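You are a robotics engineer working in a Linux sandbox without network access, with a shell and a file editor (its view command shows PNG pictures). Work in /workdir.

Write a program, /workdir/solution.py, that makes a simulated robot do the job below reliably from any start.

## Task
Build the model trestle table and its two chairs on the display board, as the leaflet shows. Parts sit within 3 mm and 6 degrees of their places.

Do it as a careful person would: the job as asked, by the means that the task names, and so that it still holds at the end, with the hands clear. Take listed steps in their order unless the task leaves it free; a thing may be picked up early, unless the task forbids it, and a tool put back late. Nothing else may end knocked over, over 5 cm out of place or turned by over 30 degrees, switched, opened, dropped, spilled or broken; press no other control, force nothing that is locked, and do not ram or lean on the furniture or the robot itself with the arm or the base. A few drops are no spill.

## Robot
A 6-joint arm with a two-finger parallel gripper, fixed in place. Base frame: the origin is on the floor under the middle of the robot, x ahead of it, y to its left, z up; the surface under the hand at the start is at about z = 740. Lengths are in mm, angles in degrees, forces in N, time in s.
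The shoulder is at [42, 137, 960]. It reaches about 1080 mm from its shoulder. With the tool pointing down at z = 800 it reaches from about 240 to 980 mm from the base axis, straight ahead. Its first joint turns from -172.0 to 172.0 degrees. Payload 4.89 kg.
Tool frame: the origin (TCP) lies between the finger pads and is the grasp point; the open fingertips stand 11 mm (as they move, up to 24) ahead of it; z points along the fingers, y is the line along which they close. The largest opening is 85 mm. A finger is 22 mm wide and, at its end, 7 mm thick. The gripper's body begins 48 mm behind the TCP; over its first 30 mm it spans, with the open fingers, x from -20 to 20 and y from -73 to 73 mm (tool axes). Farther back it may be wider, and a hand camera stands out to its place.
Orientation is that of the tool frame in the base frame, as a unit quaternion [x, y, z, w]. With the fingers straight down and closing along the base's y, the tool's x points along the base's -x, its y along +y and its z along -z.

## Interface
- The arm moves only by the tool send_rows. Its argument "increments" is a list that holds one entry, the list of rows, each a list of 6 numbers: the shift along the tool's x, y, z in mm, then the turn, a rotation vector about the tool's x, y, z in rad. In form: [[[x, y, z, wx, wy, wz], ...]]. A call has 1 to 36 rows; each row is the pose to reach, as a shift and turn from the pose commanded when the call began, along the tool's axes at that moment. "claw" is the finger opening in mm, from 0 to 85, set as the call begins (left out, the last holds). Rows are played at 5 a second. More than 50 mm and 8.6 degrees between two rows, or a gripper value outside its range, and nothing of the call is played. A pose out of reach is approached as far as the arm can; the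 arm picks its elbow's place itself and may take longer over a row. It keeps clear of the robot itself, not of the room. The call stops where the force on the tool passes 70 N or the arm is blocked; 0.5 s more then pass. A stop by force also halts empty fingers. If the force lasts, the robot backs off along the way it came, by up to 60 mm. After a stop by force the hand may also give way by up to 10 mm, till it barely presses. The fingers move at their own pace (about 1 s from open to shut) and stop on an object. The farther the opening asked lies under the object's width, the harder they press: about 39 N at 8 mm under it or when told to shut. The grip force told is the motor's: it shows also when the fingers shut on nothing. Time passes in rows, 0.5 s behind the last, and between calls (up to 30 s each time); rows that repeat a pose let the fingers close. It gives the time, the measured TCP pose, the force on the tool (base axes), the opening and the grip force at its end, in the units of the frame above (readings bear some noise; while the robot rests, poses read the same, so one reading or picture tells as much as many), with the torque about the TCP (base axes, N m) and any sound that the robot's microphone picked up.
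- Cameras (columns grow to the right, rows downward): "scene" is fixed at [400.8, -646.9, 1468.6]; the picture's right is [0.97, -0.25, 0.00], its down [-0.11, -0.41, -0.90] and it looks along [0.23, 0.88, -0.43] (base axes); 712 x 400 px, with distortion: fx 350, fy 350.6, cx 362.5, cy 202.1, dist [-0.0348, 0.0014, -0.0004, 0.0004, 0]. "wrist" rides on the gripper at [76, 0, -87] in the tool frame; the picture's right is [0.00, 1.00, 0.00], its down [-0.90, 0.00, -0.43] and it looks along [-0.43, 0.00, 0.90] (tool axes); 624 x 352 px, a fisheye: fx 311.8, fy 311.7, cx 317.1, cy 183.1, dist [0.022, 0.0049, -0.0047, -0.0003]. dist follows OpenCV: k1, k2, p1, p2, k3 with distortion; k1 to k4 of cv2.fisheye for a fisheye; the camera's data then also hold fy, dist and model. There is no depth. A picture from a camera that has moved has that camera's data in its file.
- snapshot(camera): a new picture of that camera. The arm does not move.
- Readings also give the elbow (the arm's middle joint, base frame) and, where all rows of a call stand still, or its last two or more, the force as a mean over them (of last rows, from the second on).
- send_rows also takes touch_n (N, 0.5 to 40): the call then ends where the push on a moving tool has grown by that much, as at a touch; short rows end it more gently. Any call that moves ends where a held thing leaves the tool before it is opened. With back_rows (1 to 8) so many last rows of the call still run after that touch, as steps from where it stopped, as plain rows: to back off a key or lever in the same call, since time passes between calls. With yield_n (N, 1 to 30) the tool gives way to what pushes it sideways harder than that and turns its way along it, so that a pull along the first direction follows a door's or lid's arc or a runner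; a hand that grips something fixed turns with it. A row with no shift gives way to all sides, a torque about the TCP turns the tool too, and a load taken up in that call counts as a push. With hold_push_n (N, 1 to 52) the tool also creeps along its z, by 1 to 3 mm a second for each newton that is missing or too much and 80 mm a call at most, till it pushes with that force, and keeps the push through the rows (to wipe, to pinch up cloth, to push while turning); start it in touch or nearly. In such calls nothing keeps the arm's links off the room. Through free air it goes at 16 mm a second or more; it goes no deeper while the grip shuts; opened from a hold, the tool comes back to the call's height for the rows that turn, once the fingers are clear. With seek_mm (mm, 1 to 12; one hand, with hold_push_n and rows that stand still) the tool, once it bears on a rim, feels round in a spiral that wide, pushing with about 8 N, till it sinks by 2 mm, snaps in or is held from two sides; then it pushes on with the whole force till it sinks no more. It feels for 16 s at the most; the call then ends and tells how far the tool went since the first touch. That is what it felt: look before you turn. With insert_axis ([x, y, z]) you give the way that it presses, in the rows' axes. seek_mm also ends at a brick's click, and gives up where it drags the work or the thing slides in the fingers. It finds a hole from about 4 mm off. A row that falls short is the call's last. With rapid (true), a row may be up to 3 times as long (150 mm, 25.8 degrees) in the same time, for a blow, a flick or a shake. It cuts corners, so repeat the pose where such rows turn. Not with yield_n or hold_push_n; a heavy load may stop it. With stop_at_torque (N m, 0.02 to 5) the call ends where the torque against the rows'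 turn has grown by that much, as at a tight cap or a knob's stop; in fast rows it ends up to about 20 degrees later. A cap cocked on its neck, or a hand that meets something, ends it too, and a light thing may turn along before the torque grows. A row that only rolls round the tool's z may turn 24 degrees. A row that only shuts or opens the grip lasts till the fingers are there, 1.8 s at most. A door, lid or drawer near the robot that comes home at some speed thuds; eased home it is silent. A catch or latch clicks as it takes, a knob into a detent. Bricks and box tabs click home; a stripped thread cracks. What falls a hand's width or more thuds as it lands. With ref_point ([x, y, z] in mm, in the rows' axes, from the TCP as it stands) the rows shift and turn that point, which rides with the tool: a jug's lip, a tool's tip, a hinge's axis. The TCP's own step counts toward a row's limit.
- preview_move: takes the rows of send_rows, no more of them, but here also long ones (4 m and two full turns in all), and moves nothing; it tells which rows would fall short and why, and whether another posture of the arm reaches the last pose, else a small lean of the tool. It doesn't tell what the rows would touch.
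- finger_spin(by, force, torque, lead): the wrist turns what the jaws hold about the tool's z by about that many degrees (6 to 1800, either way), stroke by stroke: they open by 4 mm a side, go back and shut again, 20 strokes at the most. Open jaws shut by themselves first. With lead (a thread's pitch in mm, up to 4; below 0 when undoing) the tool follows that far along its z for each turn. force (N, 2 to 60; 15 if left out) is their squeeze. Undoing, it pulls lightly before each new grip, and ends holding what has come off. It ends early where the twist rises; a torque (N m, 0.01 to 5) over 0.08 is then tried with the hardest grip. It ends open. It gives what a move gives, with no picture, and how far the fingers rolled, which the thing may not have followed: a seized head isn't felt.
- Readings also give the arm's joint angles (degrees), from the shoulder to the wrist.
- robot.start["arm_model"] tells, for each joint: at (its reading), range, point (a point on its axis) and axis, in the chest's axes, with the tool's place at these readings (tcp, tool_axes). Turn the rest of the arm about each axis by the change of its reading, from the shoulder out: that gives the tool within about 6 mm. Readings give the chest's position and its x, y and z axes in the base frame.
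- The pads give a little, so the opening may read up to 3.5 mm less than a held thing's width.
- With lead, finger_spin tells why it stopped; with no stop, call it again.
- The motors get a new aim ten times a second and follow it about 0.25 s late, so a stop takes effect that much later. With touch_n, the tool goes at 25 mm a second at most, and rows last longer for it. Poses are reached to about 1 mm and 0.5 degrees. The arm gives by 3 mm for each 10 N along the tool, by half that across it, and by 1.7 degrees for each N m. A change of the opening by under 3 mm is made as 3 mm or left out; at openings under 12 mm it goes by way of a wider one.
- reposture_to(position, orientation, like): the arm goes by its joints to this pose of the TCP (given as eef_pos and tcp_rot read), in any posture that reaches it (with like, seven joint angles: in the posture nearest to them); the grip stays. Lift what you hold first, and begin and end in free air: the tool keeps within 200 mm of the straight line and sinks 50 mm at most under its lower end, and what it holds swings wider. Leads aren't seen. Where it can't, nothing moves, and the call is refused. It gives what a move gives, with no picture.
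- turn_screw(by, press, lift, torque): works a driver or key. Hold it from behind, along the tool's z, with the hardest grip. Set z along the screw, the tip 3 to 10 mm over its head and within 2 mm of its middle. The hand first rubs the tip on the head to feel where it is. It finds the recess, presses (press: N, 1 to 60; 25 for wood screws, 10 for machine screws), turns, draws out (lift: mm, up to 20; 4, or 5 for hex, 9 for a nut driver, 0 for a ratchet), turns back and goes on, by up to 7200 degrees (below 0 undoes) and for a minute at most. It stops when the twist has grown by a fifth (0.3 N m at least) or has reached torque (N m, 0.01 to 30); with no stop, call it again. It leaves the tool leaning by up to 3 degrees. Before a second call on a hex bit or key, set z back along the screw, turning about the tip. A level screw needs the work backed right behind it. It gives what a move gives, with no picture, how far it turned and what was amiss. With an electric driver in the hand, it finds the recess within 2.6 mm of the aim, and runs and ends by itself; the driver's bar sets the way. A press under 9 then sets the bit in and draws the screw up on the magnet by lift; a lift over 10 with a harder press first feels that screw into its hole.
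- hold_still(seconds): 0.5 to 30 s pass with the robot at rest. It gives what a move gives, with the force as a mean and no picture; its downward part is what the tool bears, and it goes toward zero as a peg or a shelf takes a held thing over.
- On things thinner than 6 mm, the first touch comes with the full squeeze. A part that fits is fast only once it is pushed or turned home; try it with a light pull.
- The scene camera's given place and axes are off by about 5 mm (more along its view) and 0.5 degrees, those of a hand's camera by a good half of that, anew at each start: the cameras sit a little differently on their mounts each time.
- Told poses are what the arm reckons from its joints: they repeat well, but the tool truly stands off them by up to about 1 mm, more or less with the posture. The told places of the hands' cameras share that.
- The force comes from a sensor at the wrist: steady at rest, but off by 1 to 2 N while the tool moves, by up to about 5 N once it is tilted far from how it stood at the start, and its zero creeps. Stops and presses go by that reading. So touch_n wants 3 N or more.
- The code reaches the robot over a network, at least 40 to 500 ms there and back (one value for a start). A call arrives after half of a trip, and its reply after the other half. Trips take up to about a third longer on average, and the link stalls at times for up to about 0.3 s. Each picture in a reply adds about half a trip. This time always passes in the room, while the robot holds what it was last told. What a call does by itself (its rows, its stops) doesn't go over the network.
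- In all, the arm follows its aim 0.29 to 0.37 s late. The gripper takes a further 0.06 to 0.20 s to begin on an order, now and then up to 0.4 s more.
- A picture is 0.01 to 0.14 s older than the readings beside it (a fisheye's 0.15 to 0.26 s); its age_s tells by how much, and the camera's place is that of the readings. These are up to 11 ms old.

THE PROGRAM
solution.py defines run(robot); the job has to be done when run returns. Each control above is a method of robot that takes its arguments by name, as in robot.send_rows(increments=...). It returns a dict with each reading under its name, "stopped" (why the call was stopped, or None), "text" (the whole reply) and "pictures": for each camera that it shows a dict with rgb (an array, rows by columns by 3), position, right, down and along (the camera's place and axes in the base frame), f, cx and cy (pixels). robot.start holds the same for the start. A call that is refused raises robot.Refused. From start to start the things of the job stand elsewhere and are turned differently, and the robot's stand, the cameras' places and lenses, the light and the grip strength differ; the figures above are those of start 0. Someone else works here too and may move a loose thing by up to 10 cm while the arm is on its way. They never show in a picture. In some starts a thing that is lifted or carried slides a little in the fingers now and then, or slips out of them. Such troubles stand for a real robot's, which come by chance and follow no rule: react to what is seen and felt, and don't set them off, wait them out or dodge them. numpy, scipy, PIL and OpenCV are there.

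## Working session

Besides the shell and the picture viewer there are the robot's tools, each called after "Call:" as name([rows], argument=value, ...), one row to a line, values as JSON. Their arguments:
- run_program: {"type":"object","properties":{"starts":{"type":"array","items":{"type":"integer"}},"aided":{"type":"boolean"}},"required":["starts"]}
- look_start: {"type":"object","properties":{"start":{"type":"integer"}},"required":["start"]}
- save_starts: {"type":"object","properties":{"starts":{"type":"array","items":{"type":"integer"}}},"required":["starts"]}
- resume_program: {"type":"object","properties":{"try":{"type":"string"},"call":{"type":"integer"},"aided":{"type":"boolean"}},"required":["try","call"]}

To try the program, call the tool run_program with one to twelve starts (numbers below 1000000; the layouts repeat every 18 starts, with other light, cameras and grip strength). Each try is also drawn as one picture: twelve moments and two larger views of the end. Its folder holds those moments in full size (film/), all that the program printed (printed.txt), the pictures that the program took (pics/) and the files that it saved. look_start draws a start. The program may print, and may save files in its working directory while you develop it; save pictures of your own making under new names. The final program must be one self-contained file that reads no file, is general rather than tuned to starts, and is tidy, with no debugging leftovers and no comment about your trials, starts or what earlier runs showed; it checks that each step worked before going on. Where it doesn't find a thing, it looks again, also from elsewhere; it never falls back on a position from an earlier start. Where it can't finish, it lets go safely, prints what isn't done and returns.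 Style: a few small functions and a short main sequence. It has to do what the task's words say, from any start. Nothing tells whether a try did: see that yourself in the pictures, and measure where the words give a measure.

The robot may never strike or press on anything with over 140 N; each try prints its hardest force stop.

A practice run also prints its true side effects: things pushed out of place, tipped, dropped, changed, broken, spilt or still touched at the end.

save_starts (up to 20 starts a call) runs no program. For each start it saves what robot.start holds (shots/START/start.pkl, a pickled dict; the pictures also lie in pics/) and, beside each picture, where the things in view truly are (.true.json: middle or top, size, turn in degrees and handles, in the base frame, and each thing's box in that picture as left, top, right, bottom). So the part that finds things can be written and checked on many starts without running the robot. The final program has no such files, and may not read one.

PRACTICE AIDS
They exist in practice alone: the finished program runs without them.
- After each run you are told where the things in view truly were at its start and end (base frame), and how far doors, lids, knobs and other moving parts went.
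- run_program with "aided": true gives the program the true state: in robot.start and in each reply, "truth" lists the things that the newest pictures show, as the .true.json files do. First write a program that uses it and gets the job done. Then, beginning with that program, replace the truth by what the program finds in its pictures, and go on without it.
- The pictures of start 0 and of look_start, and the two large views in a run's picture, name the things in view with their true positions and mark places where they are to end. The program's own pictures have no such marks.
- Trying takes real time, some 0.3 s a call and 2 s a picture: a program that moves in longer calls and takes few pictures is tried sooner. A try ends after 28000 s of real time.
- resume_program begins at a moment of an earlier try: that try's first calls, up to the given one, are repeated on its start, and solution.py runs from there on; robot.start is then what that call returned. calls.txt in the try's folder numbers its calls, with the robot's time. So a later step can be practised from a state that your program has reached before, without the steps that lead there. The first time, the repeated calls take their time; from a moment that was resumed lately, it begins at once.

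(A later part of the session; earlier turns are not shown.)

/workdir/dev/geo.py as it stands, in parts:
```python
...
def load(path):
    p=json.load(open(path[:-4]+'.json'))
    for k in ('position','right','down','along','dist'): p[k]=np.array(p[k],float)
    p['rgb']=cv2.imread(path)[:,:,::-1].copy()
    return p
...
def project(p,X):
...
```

Call:
run_program(starts=[5])

```text
start 5: the program ran to its end; ended at 371 s after 257 calls; force stops 0; side effects: none; picture: runs/005_start5/film.png
truly, at the start (base frame, mm): table foot middle [533.0, 307.0, 750.0], turned 65.0 degrees; lower arch middle [408.0, 337.0, 766.0], turned 14.0 degrees; upper arch middle [614.0, 182.0, 759.0], turned -48.0 degrees; table bearer middle [325.0, 419.0, 760.0], turned 49.0 degrees; chair frame middle [795.0, 644.0, 769.0], turned 48.0 degrees; chair splat middle [737.0, 444.0, 776.0], turned -45.0 degrees; crest rail middle [441.0, 379.0, 748.0], turned 150.0 degrees; leather seat middle [864.0, 197.0, 747.0], turned -137.0 degrees; table foot middle [727.0, 76.0, 750.0], turned -32.0 degrees; lower arch middle [885.0, 328.0, 766.0], turned 29.0 degrees; upper arch middle [668.0, 141.0, 759.0], turned -43.0 degrees; table bearer middle [241.0, 535.0, 748.0], turned -114.0 degrees; chair frame middle [772.0, 231.0, 769.0], turned 48.0 degrees; chair splat middle [805.0, 376.0, 776.0], turned -45.0 degrees; crest rail middle [651.0, 243.0, 748.0], turned -19.0 degrees; leather seat middle [896.0, 444.0, 747.0], turned 135.0 degrees
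truly, at the end (base frame, mm): table foot middle [533.0, 307.0, 750.0], turned 65.0 degrees; lower arch middle [408.0, 337.0, 766.0], turned 14.0 degrees; upper arch middle [614.0, 182.0, 759.0], turned -48.0 degrees; table bearer middle [325.0, 419.0, 760.0], turned 49.0 degrees; chair frame middle [795.0, 644.0, 769.0], turned 48.0 degrees; chair splat middle [737.0, 444.0, 776.0], turned -45.0 degrees; crest rail middle [441.0, 379.0, 748.0], turned 150.0 degrees; table foot middle [727.0, 76.0, 750.0], turned -32.0 degrees; upper arch middle [668.0, 141.0, 759.0], turned -43.0 degrees; table bearer middle [241.0, 535.0, 748.0], turned -114.0 degrees; chair frame middle [772.0, 231.0, 769.0], turned 48.0 degrees; chair splat middle [805.0, 376.0, 776.0], turned -45.0 degrees; crest rail middle [651.0, 243.0, 748.0], turned -19.0 degrees; leather seat middle [896.0, 444.0, 747.0], turned 135.0 degrees; table stretcher middle [184.0, 648.0, 756.0], turned -35.0 degrees; table plank middle [230.0, 713.0, 756.0], turned -35.0 degrees
SHOT foot_top 65 
SHOT foot -115 
SHOT foot -25 
SHOT foot 65 
SHOT foot 155 
SHOT lower_top 14 
SHOT lower -76 
SHOT lower 14 
SHOT lower 104 
SHOT upper_top 42 
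SHOT upper -48 
SHOT upper 42 
SHOT upper 132 
SHOT bearer_top 49 
SHOT bearer -41 
SHOT bearer 49 
SHOT bearer 139 
SHOT bearerside_top 66 
SHOT bearerside -24 
SHOT bearerside 66 
SHOT bearerside 156 
SHOT frame_top 48 
SHOT frame -132 
SHOT frame -42 
SHOT frame 48 
SHOT frame 138 
go [759.2 466.2 870. ] [757.7, 439.0, 869.6] None [0.8, -0.1, -0.5] 85.3
go [759.2 466.2 814.8] [756.9, 440.3, 864.8] None [-0.3, -0.7, -0.3] 85.3
SHOT splat_top 45 
SHOT splat -45 
SHOT splat 45 
SHOT splat 135 
SHOT crest_top -19 
SHOT crest -109 
SHOT crest -19 
SHOT crest 71 
SHOT crest 161 
go [886.9 218.4 870. ] [862.9, 221.6, 869.9] None [0.2, 0.5, 0.4] 85.3
go [886.9 218.4 813.8] [862.6, 220.6, 865.2] None [-0.2, 0.2, -0.2] 85.3
SHOT seat_top 43 
go [849.5 183.5 870. ] [850.4, 189.5, 869.4] None [0.2, 0.0, -0.7] 85.3
go [849.5 183.5 817.2] [848.9, 188.1, 867.3] None [0.2, -0.5, -0.4] 85.3
SHOT seat -137 
SHOT seat -47 
SHOT seat 43 
SHOT seat 133 
go [848.8 210.5 870. ] [849.0, 210.6, 826.0] None [-1.2, 0.8, -1.2] 85.3
SHOT stretcher_top 55 
SHOT stretcher -35 
SHOT stretcher 55 
SHOT stretcher 145 
SHOT top 45 
SHOT top 45 
SHOT top 45 
SHOT top 45 
go [212.2 812.2 870. ] [234.4, 793.5, 869.5] None [0.1, -0.5, 0.0] 85.3
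SHOT top 45 
go [211.1 810.1 870. ] [211.1, 809.9, 818.7] None [0.8, -0.3, -0.7] 85.3
SHOT top 45
```

```bash
cd /workdir; cat > dev/sheet.py <<'EOF'
import sys,glob,cv2,numpy as np
def shots(run):
    names=[l.split()[1:3] for l in open(f'{run}/printed.txt') if l.startswith('SHOT')]
    fs=sorted(glob.glob(f'{run}/pics/*wrist.png'),key=lambda f:int(f.split('/')[-1].split('_')[0]))[1:]
    return [(n[0],n[1],f) for n,f in zip(names,fs)]
def bright(a,g=0.6,m=220.): return (255*(a/m).clip(0,1)**g).astype(np.uint8)
def grid(ims,c):
    while len(ims)%c: ims.append(np.zeros_like(ims[0]))
    return np.vstack([np.hstack(ims[i:i+c]) for i in range(0,len(ims),c)])
EOF
python3 -c "
import sys; sys.path.insert(0,'dev')
from sheet import *; from geo import *
S=shots('runs/005_start5')
print([(a,b,f[-13:-10]) for a,b,f in S])
P=dict(foot=(533,307,750),lower=(408,337,766),upper=(614,182,759),bearer=(325,419,760),bearerside=(241,535,748),frame=(772,231,769),splat=(737,444,776),crest=(651,243,748),seat=(864,197,747),stretcher=(249,602,756))
def crop(names,w,h,s,c,out):
    ims=[]
    for n,az,f in S:
        k=n.split('_')[0]
        if k in names:
            p=load(f); u,v=project(p,P[k])
            M=np.array([[-s,0,s*(w/2+u)],[0,-s,s*(h/2+v)]])
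            a=bright(cv2.warpAffine(p['rgb'][:,:,::-1],M,(int(w*s),int(h*s)),flags=cv2.INTER_CUBIC))
            cv2.putText(a,f'{n} {az} {f[-13:-10]}',(5,15),0,0.5,(255,255,255),1); ims.append(a)
    cv2.imwrite(out,grid(ims,c))
crop(['foot','bearer','bearerside'],300,130,1.7,3,'tmp/a.png')
crop(['lower','upper'],170,150,2.2,4,'tmp/b.png')
crop(['frame','splat'],200,190,2.4,3,'tmp/c.png')
crop(['crest','seat'],160,110,2.2,4,'tmp/d.png')
"
```

```text
[('foot_top', '65', '006'), ('foot', '-115', '013'), ('foot', '-25', '019'), ('foot', '65', '025'), ('foot', '155', '031'), ('lower_top', '14', '039'), ('lower', '-76', '045'), ('lower', '14', '051'), ('lower', '104', '057'), ('upper_top', '42', '063'), ('upper', '-48', '069'), ('upper', '42', '075'), ('upper', '132', '081'), ('bearer_top', '49', '087'), ('bearer', '-41', '093'), ('bearer', '49', '099'), ('bearer', '139', '105'), ('bearerside_top', '66', '111'), ('bearerside', '-24', '117'), ('bearerside', '66', '123'), ('bearerside', '156', '129'), ('frame_top', '48', '136'), ('frame', '-132', '143'), ('frame', '-42', '148'), ('frame', '48', '154'), ('frame', '138', '160'), ('splat_top', '45', '165'), ('splat', '-45', '171'), ('splat', '45', '177'), ('splat', '135', '182'), ('crest_top', '-19', '189'), ('crest', '-109', '195'), ('crest', '-19', '200'), ('crest', '71', '206'), ('crest', '161', '211'), ('seat_top', '43', '218'), ('seat', '-137', '224'), ('seat', '-47', '230'), ('seat', '43', '235'), ('seat', '133', '241'), ('stretcher_top', '55', '246'), ('stretcher', '-35', '252'), ('stretcher', '55', '257'), ('stretcher', '145', '262'), ('top', '45', '268'), ('top', '45', '273'), ('top', '45', '279'), ('top', '45', '284'), ('top', '45', '289'), ('top', '45', '295')]
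```

View /workdir/tmp/a.png

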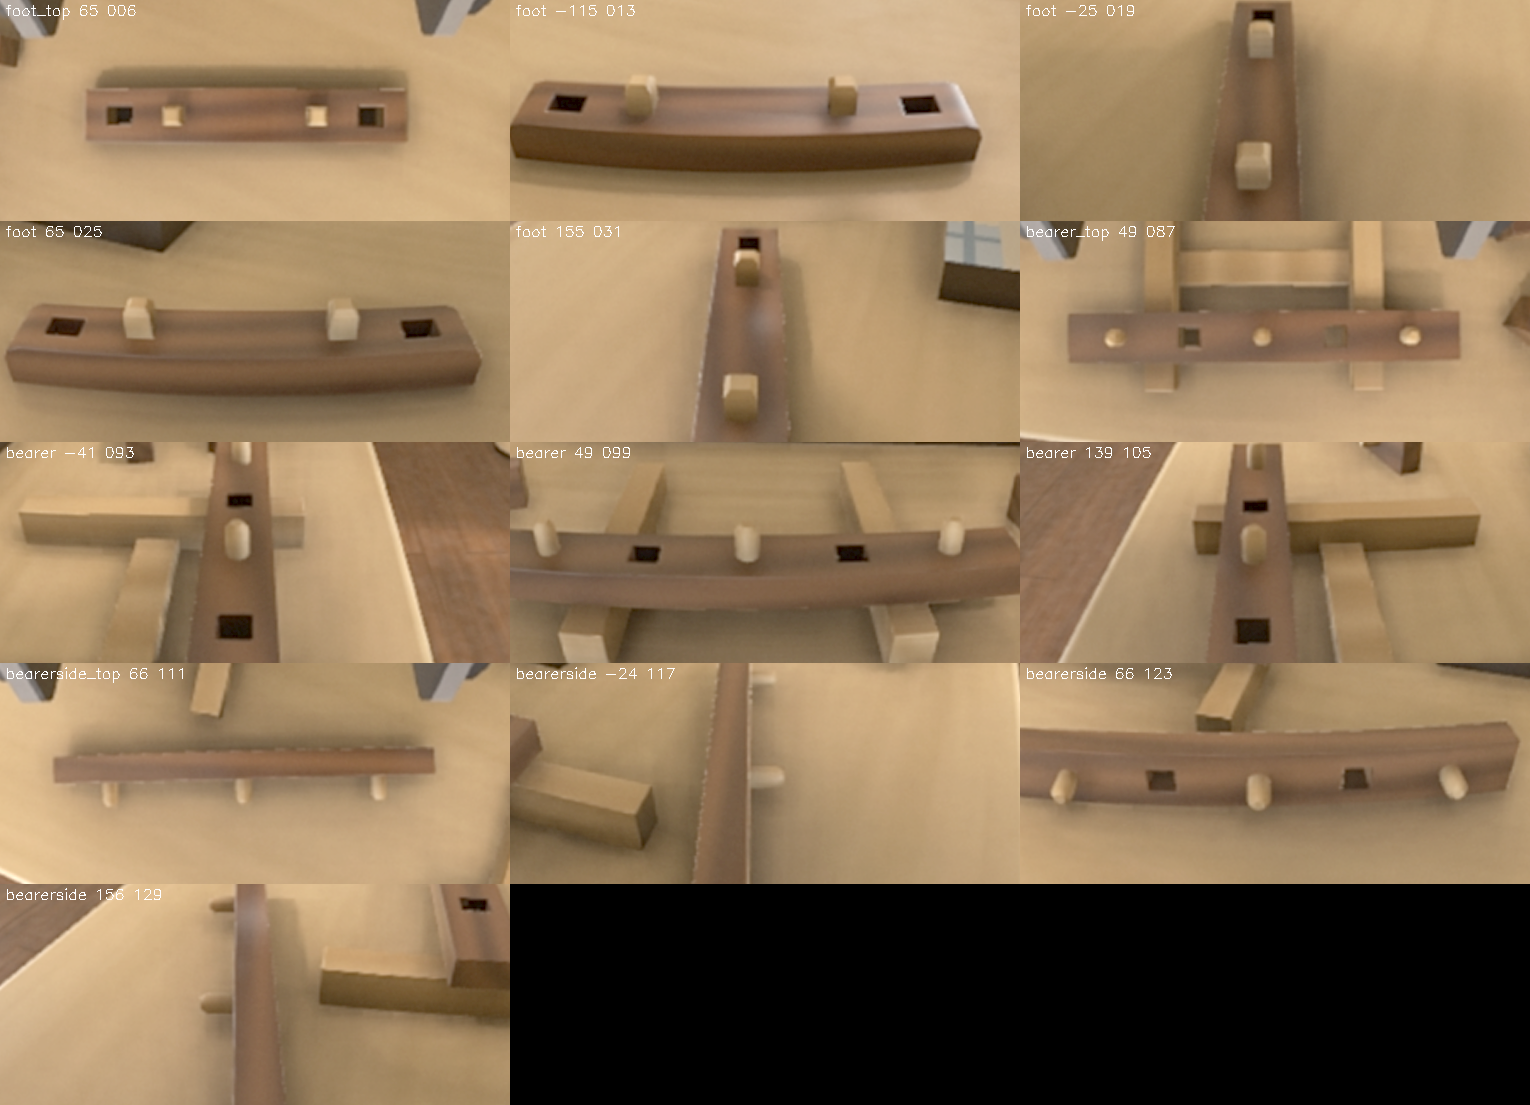

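View /workdir/tmp/b.png

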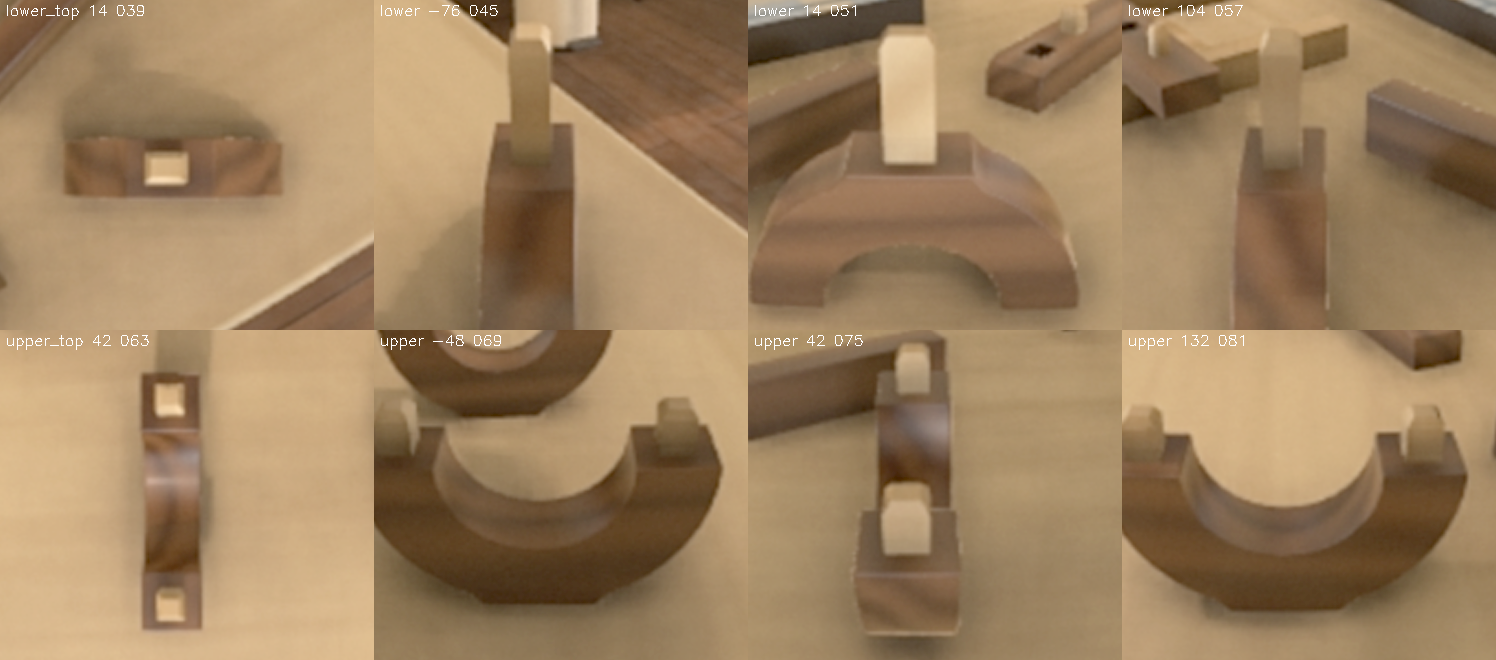

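View /workdir/tmp/c.png

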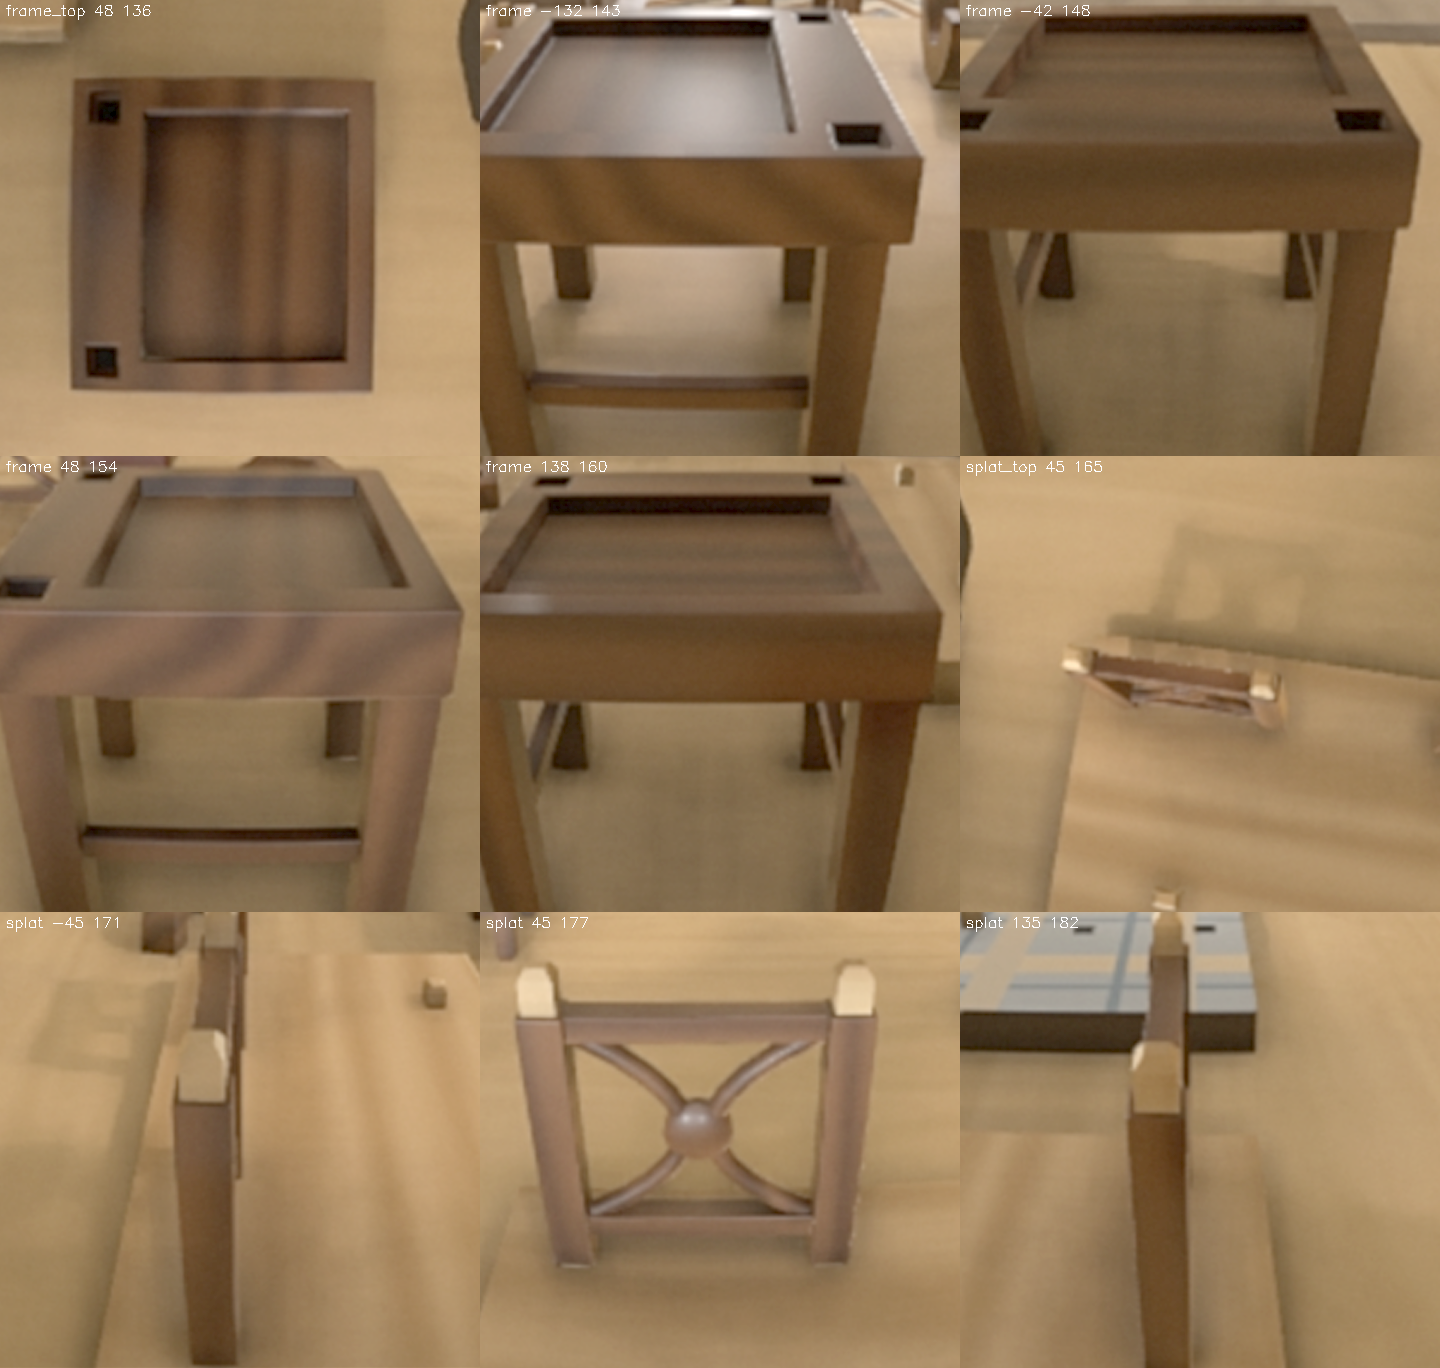

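View /workdir/tmp/d.png

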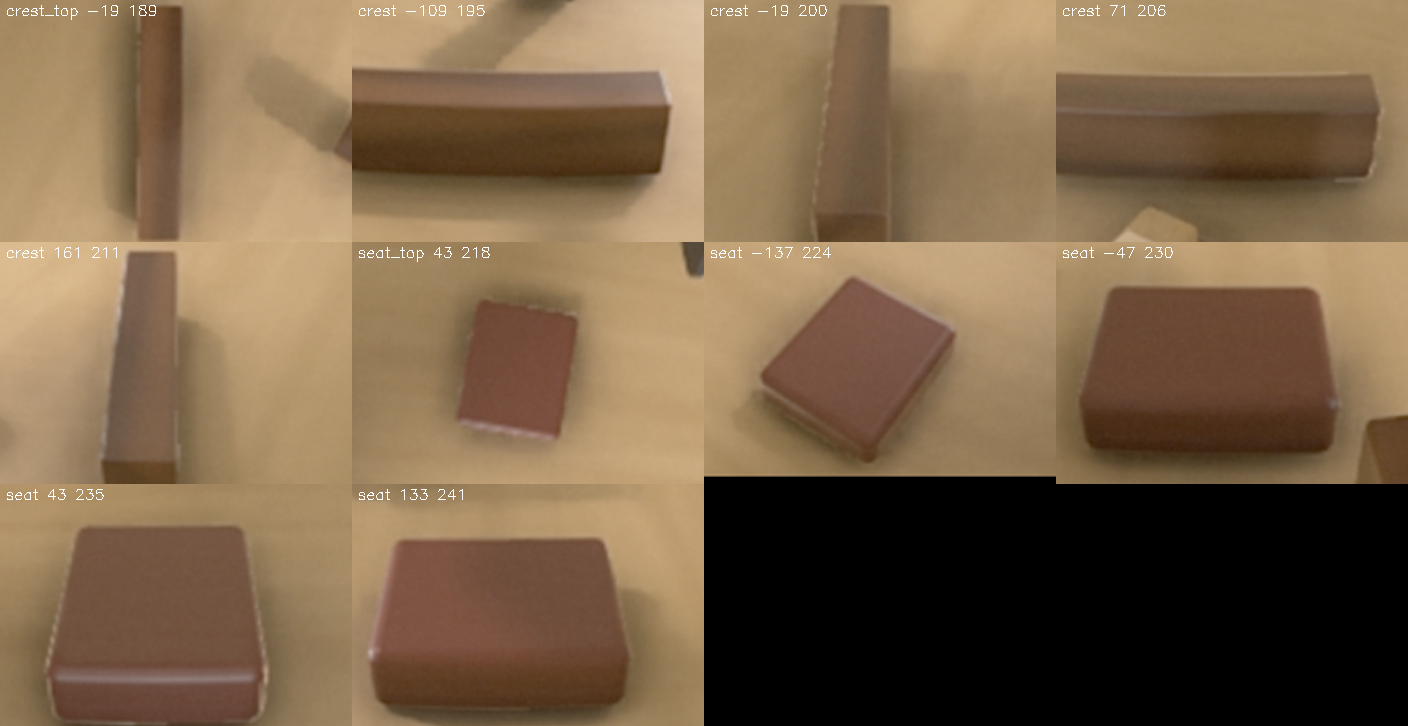

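```bash
cd /workdir; python3 -c "
import sys; sys.path.insert(0,'dev')
from sheet import *; from geo import *
ims=[bright(cv2.imread(f'runs/005_start5/pics/{n}_wrist.png')[::-1,::-1]) for n in ['268','273','246','257','284','252']]
cv2.imwrite('tmp/a.png',cv2.resize(grid(ims,2),None,fx=1.2,fy=1.2,interpolation=cv2.INTER_CUBIC))
"
```

```text
(no output)
```

View /workdir/tmp/a.png

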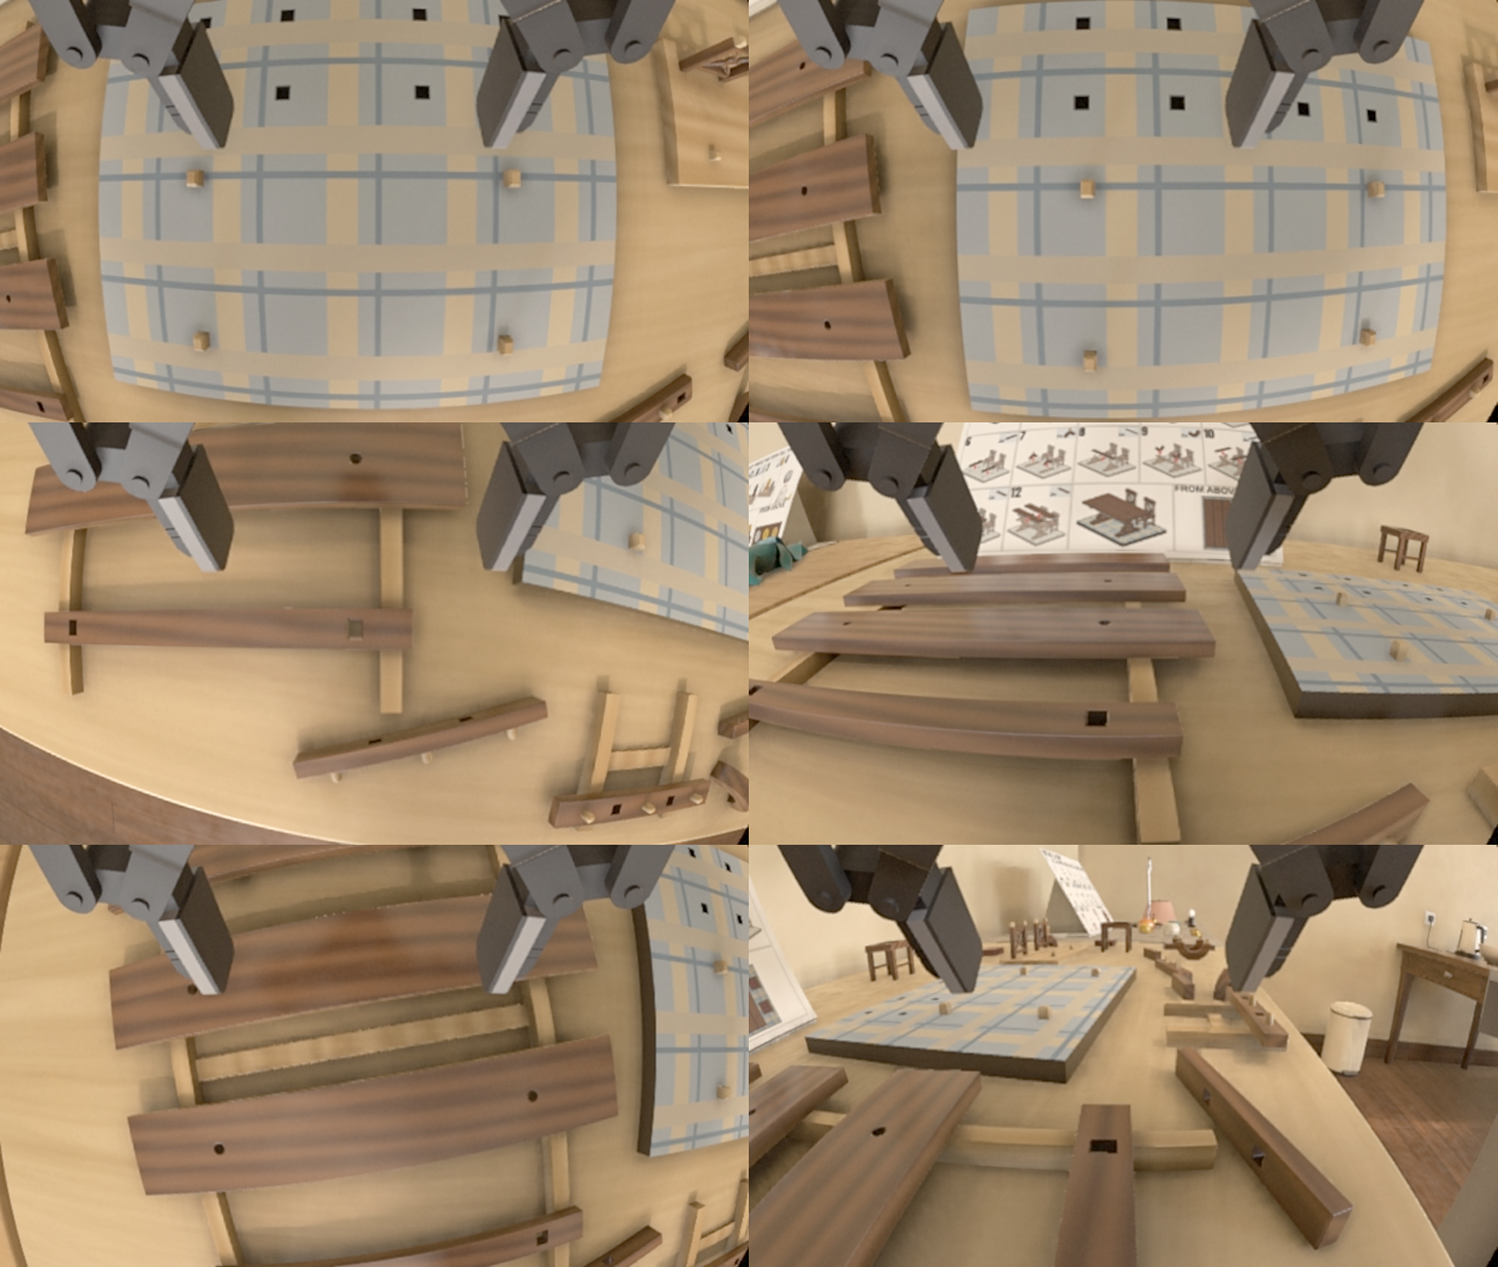

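```bash
cd /workdir; ls -l --time-style=full-iso runs/005_start5/pics/006_wrist.png runs/005_start5/pics/295_wrist.png runs/005_start5/printed.txt
cat >> dev/geo.py <<'EOF'
def ortho(p,o,ex,ey,xr,yr,s,grid=10,g=0.6):
    """rectified view of the plane o+x ex+y ey, with tick marks"""
    xs=np.arange(xr[0],xr[1],1/s); ys=np.arange(yr[1],yr[0],-1/s)
    X=np.array(o,float)+xs[None,:,None]*np.array(ex)+ys[:,None,None]*np.array(ey)
    uv=project(p,X).astype(np.float32)
    a=cv2.remap(p['rgb'][:,:,::-1].copy(),uv[...,0],uv[...,1],cv2.INTER_CUBIC)
    a=(255*(a/220.).clip(0,1)**g).astype(np.uint8)
    for x in range(int(np.ceil(xr[0]/grid))*grid,int(xr[1]),grid):
        for y in range(int(np.ceil(yr[0]/grid))*grid,int(yr[1]),grid):
            cv2.circle(a,(int(round((x-xr[0])*s)),int(round((yr[1]-y)*s))),2 if x==0 or y==0 else 1,(0,0,255) if x==0 or y==0 else (0,200,0),-1)
    return a
def ax(deg): return np.array([np.cos(np.radians(deg)),np.sin(np.radians(deg)),0])
EOF
python3 -c "
import sys; sys.path.insert(0,'dev')
from geo import *
L=lambda n:load(f'runs/005_start5/pics/{n}_wrist.png')
a=ortho(L('273'),[508,545,752],ax(-45),ax(45),(-150,150),(-125,125),5)
cv2.imwrite('tmp/a.png',a)
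"
```

```text
-rw-r--r-- 1 agent agent 245777 1970-01-01 00:00:00.000000000 +0000 runs/005_start5/pics/006_wrist.png
-rw-r--r-- 1 agent agent 236852 1970-01-01 00:00:00.000000000 +0000 runs/005_start5/pics/295_wrist.png
-rw-r--r-- 1 agent agent   1491 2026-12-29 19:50:17.960293858 +0000 runs/005_start5/printed.txt
```

View /workdir/tmp/a.png

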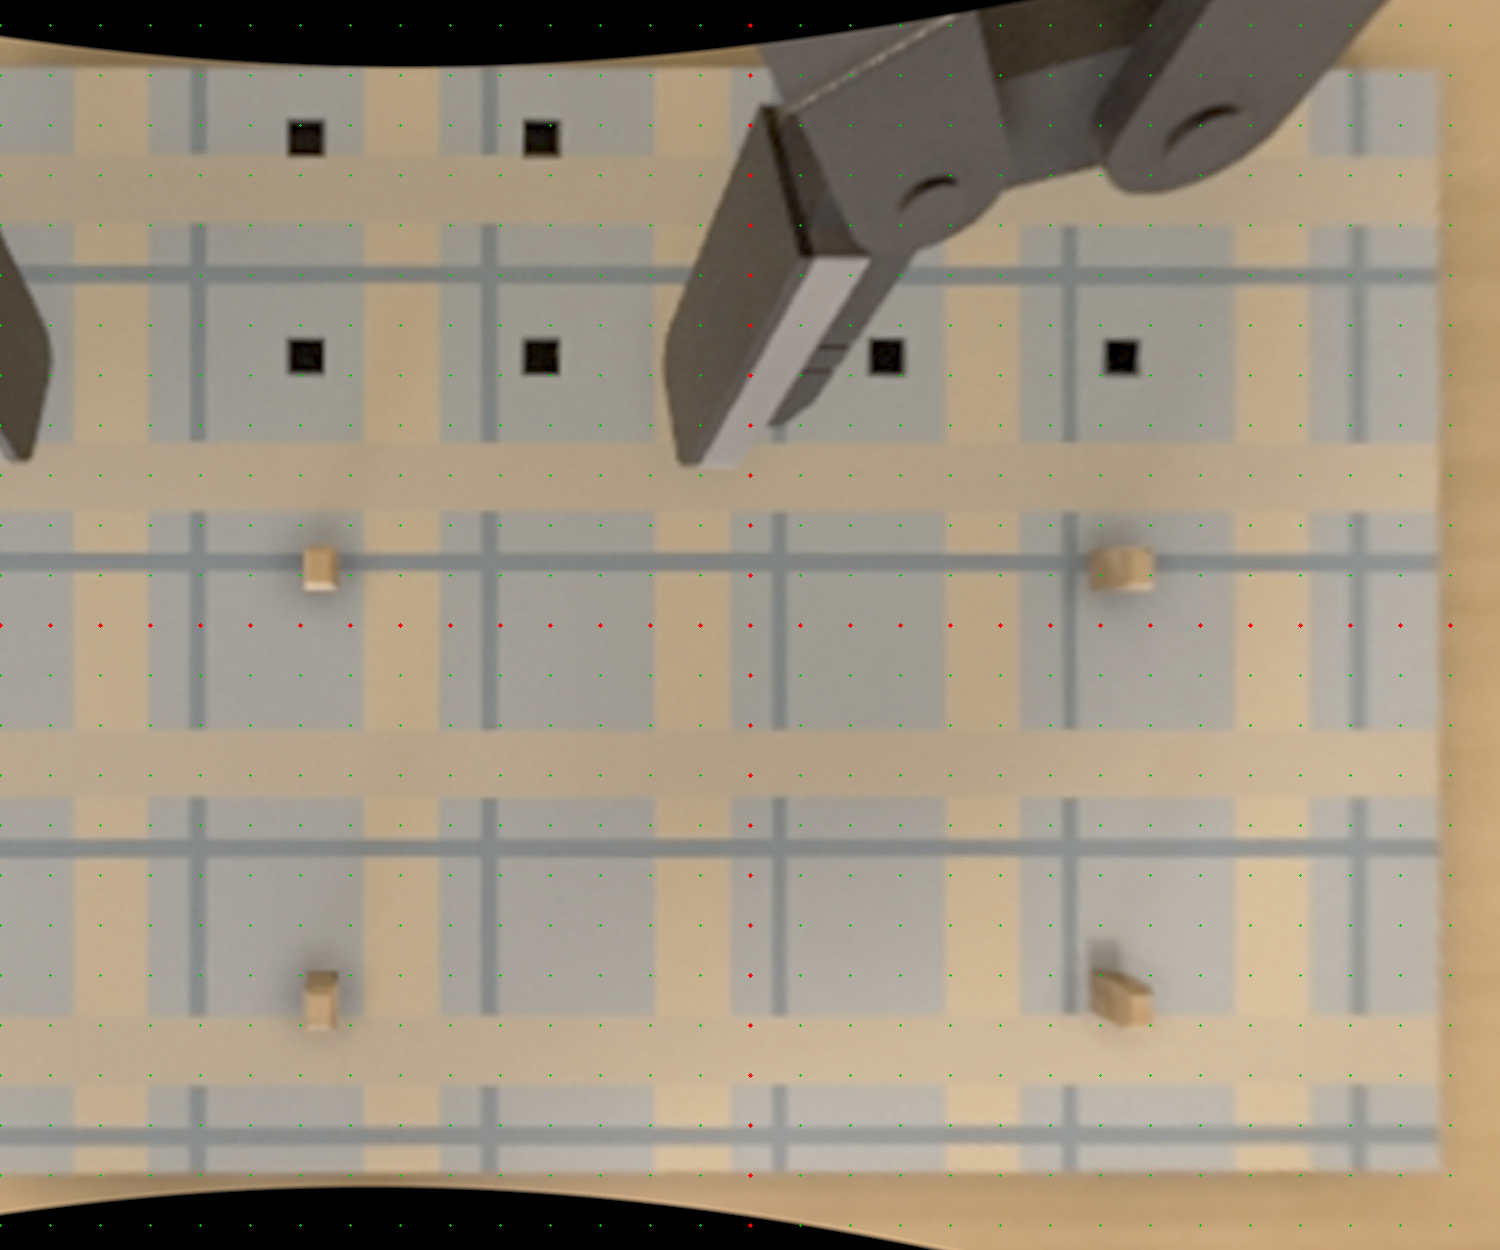

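```bash
cd /workdir; python3 -c "
import sys; sys.path.insert(0,'dev')
from geo import *
L=lambda n:load(f'runs/005_start5/pics/{n}_wrist.png')
Z=[0,0,1]
def side(n,c,az,off,xr,yr,s): return ortho(L(n),np.array([*c,740])-off*ax(az),ax(az-90),Z,xr,yr,s,5)
a=np.hstack([side('051',(408,337),14,7,(-35,35),(-5,70),7),side('081',(614,182),132,7,(-35,35),(-5,70),7),side('177',(737,444),45,3.5,(-35,35),(0,75),7)])
b=np.hstack([side('154',(772,231),48,28,(-35,35),(-5,70),7),side('160',(772,231),138,27,(-35,35),(-5,70),7),ortho(L('136'),[772,231,797],ax(48),ax(138),(-35,35),(-37.5,37.5),7,5)])
cv2.imwrite('tmp/a.png',np.vstack([a,b]))
"
```

```text
(no output)
```

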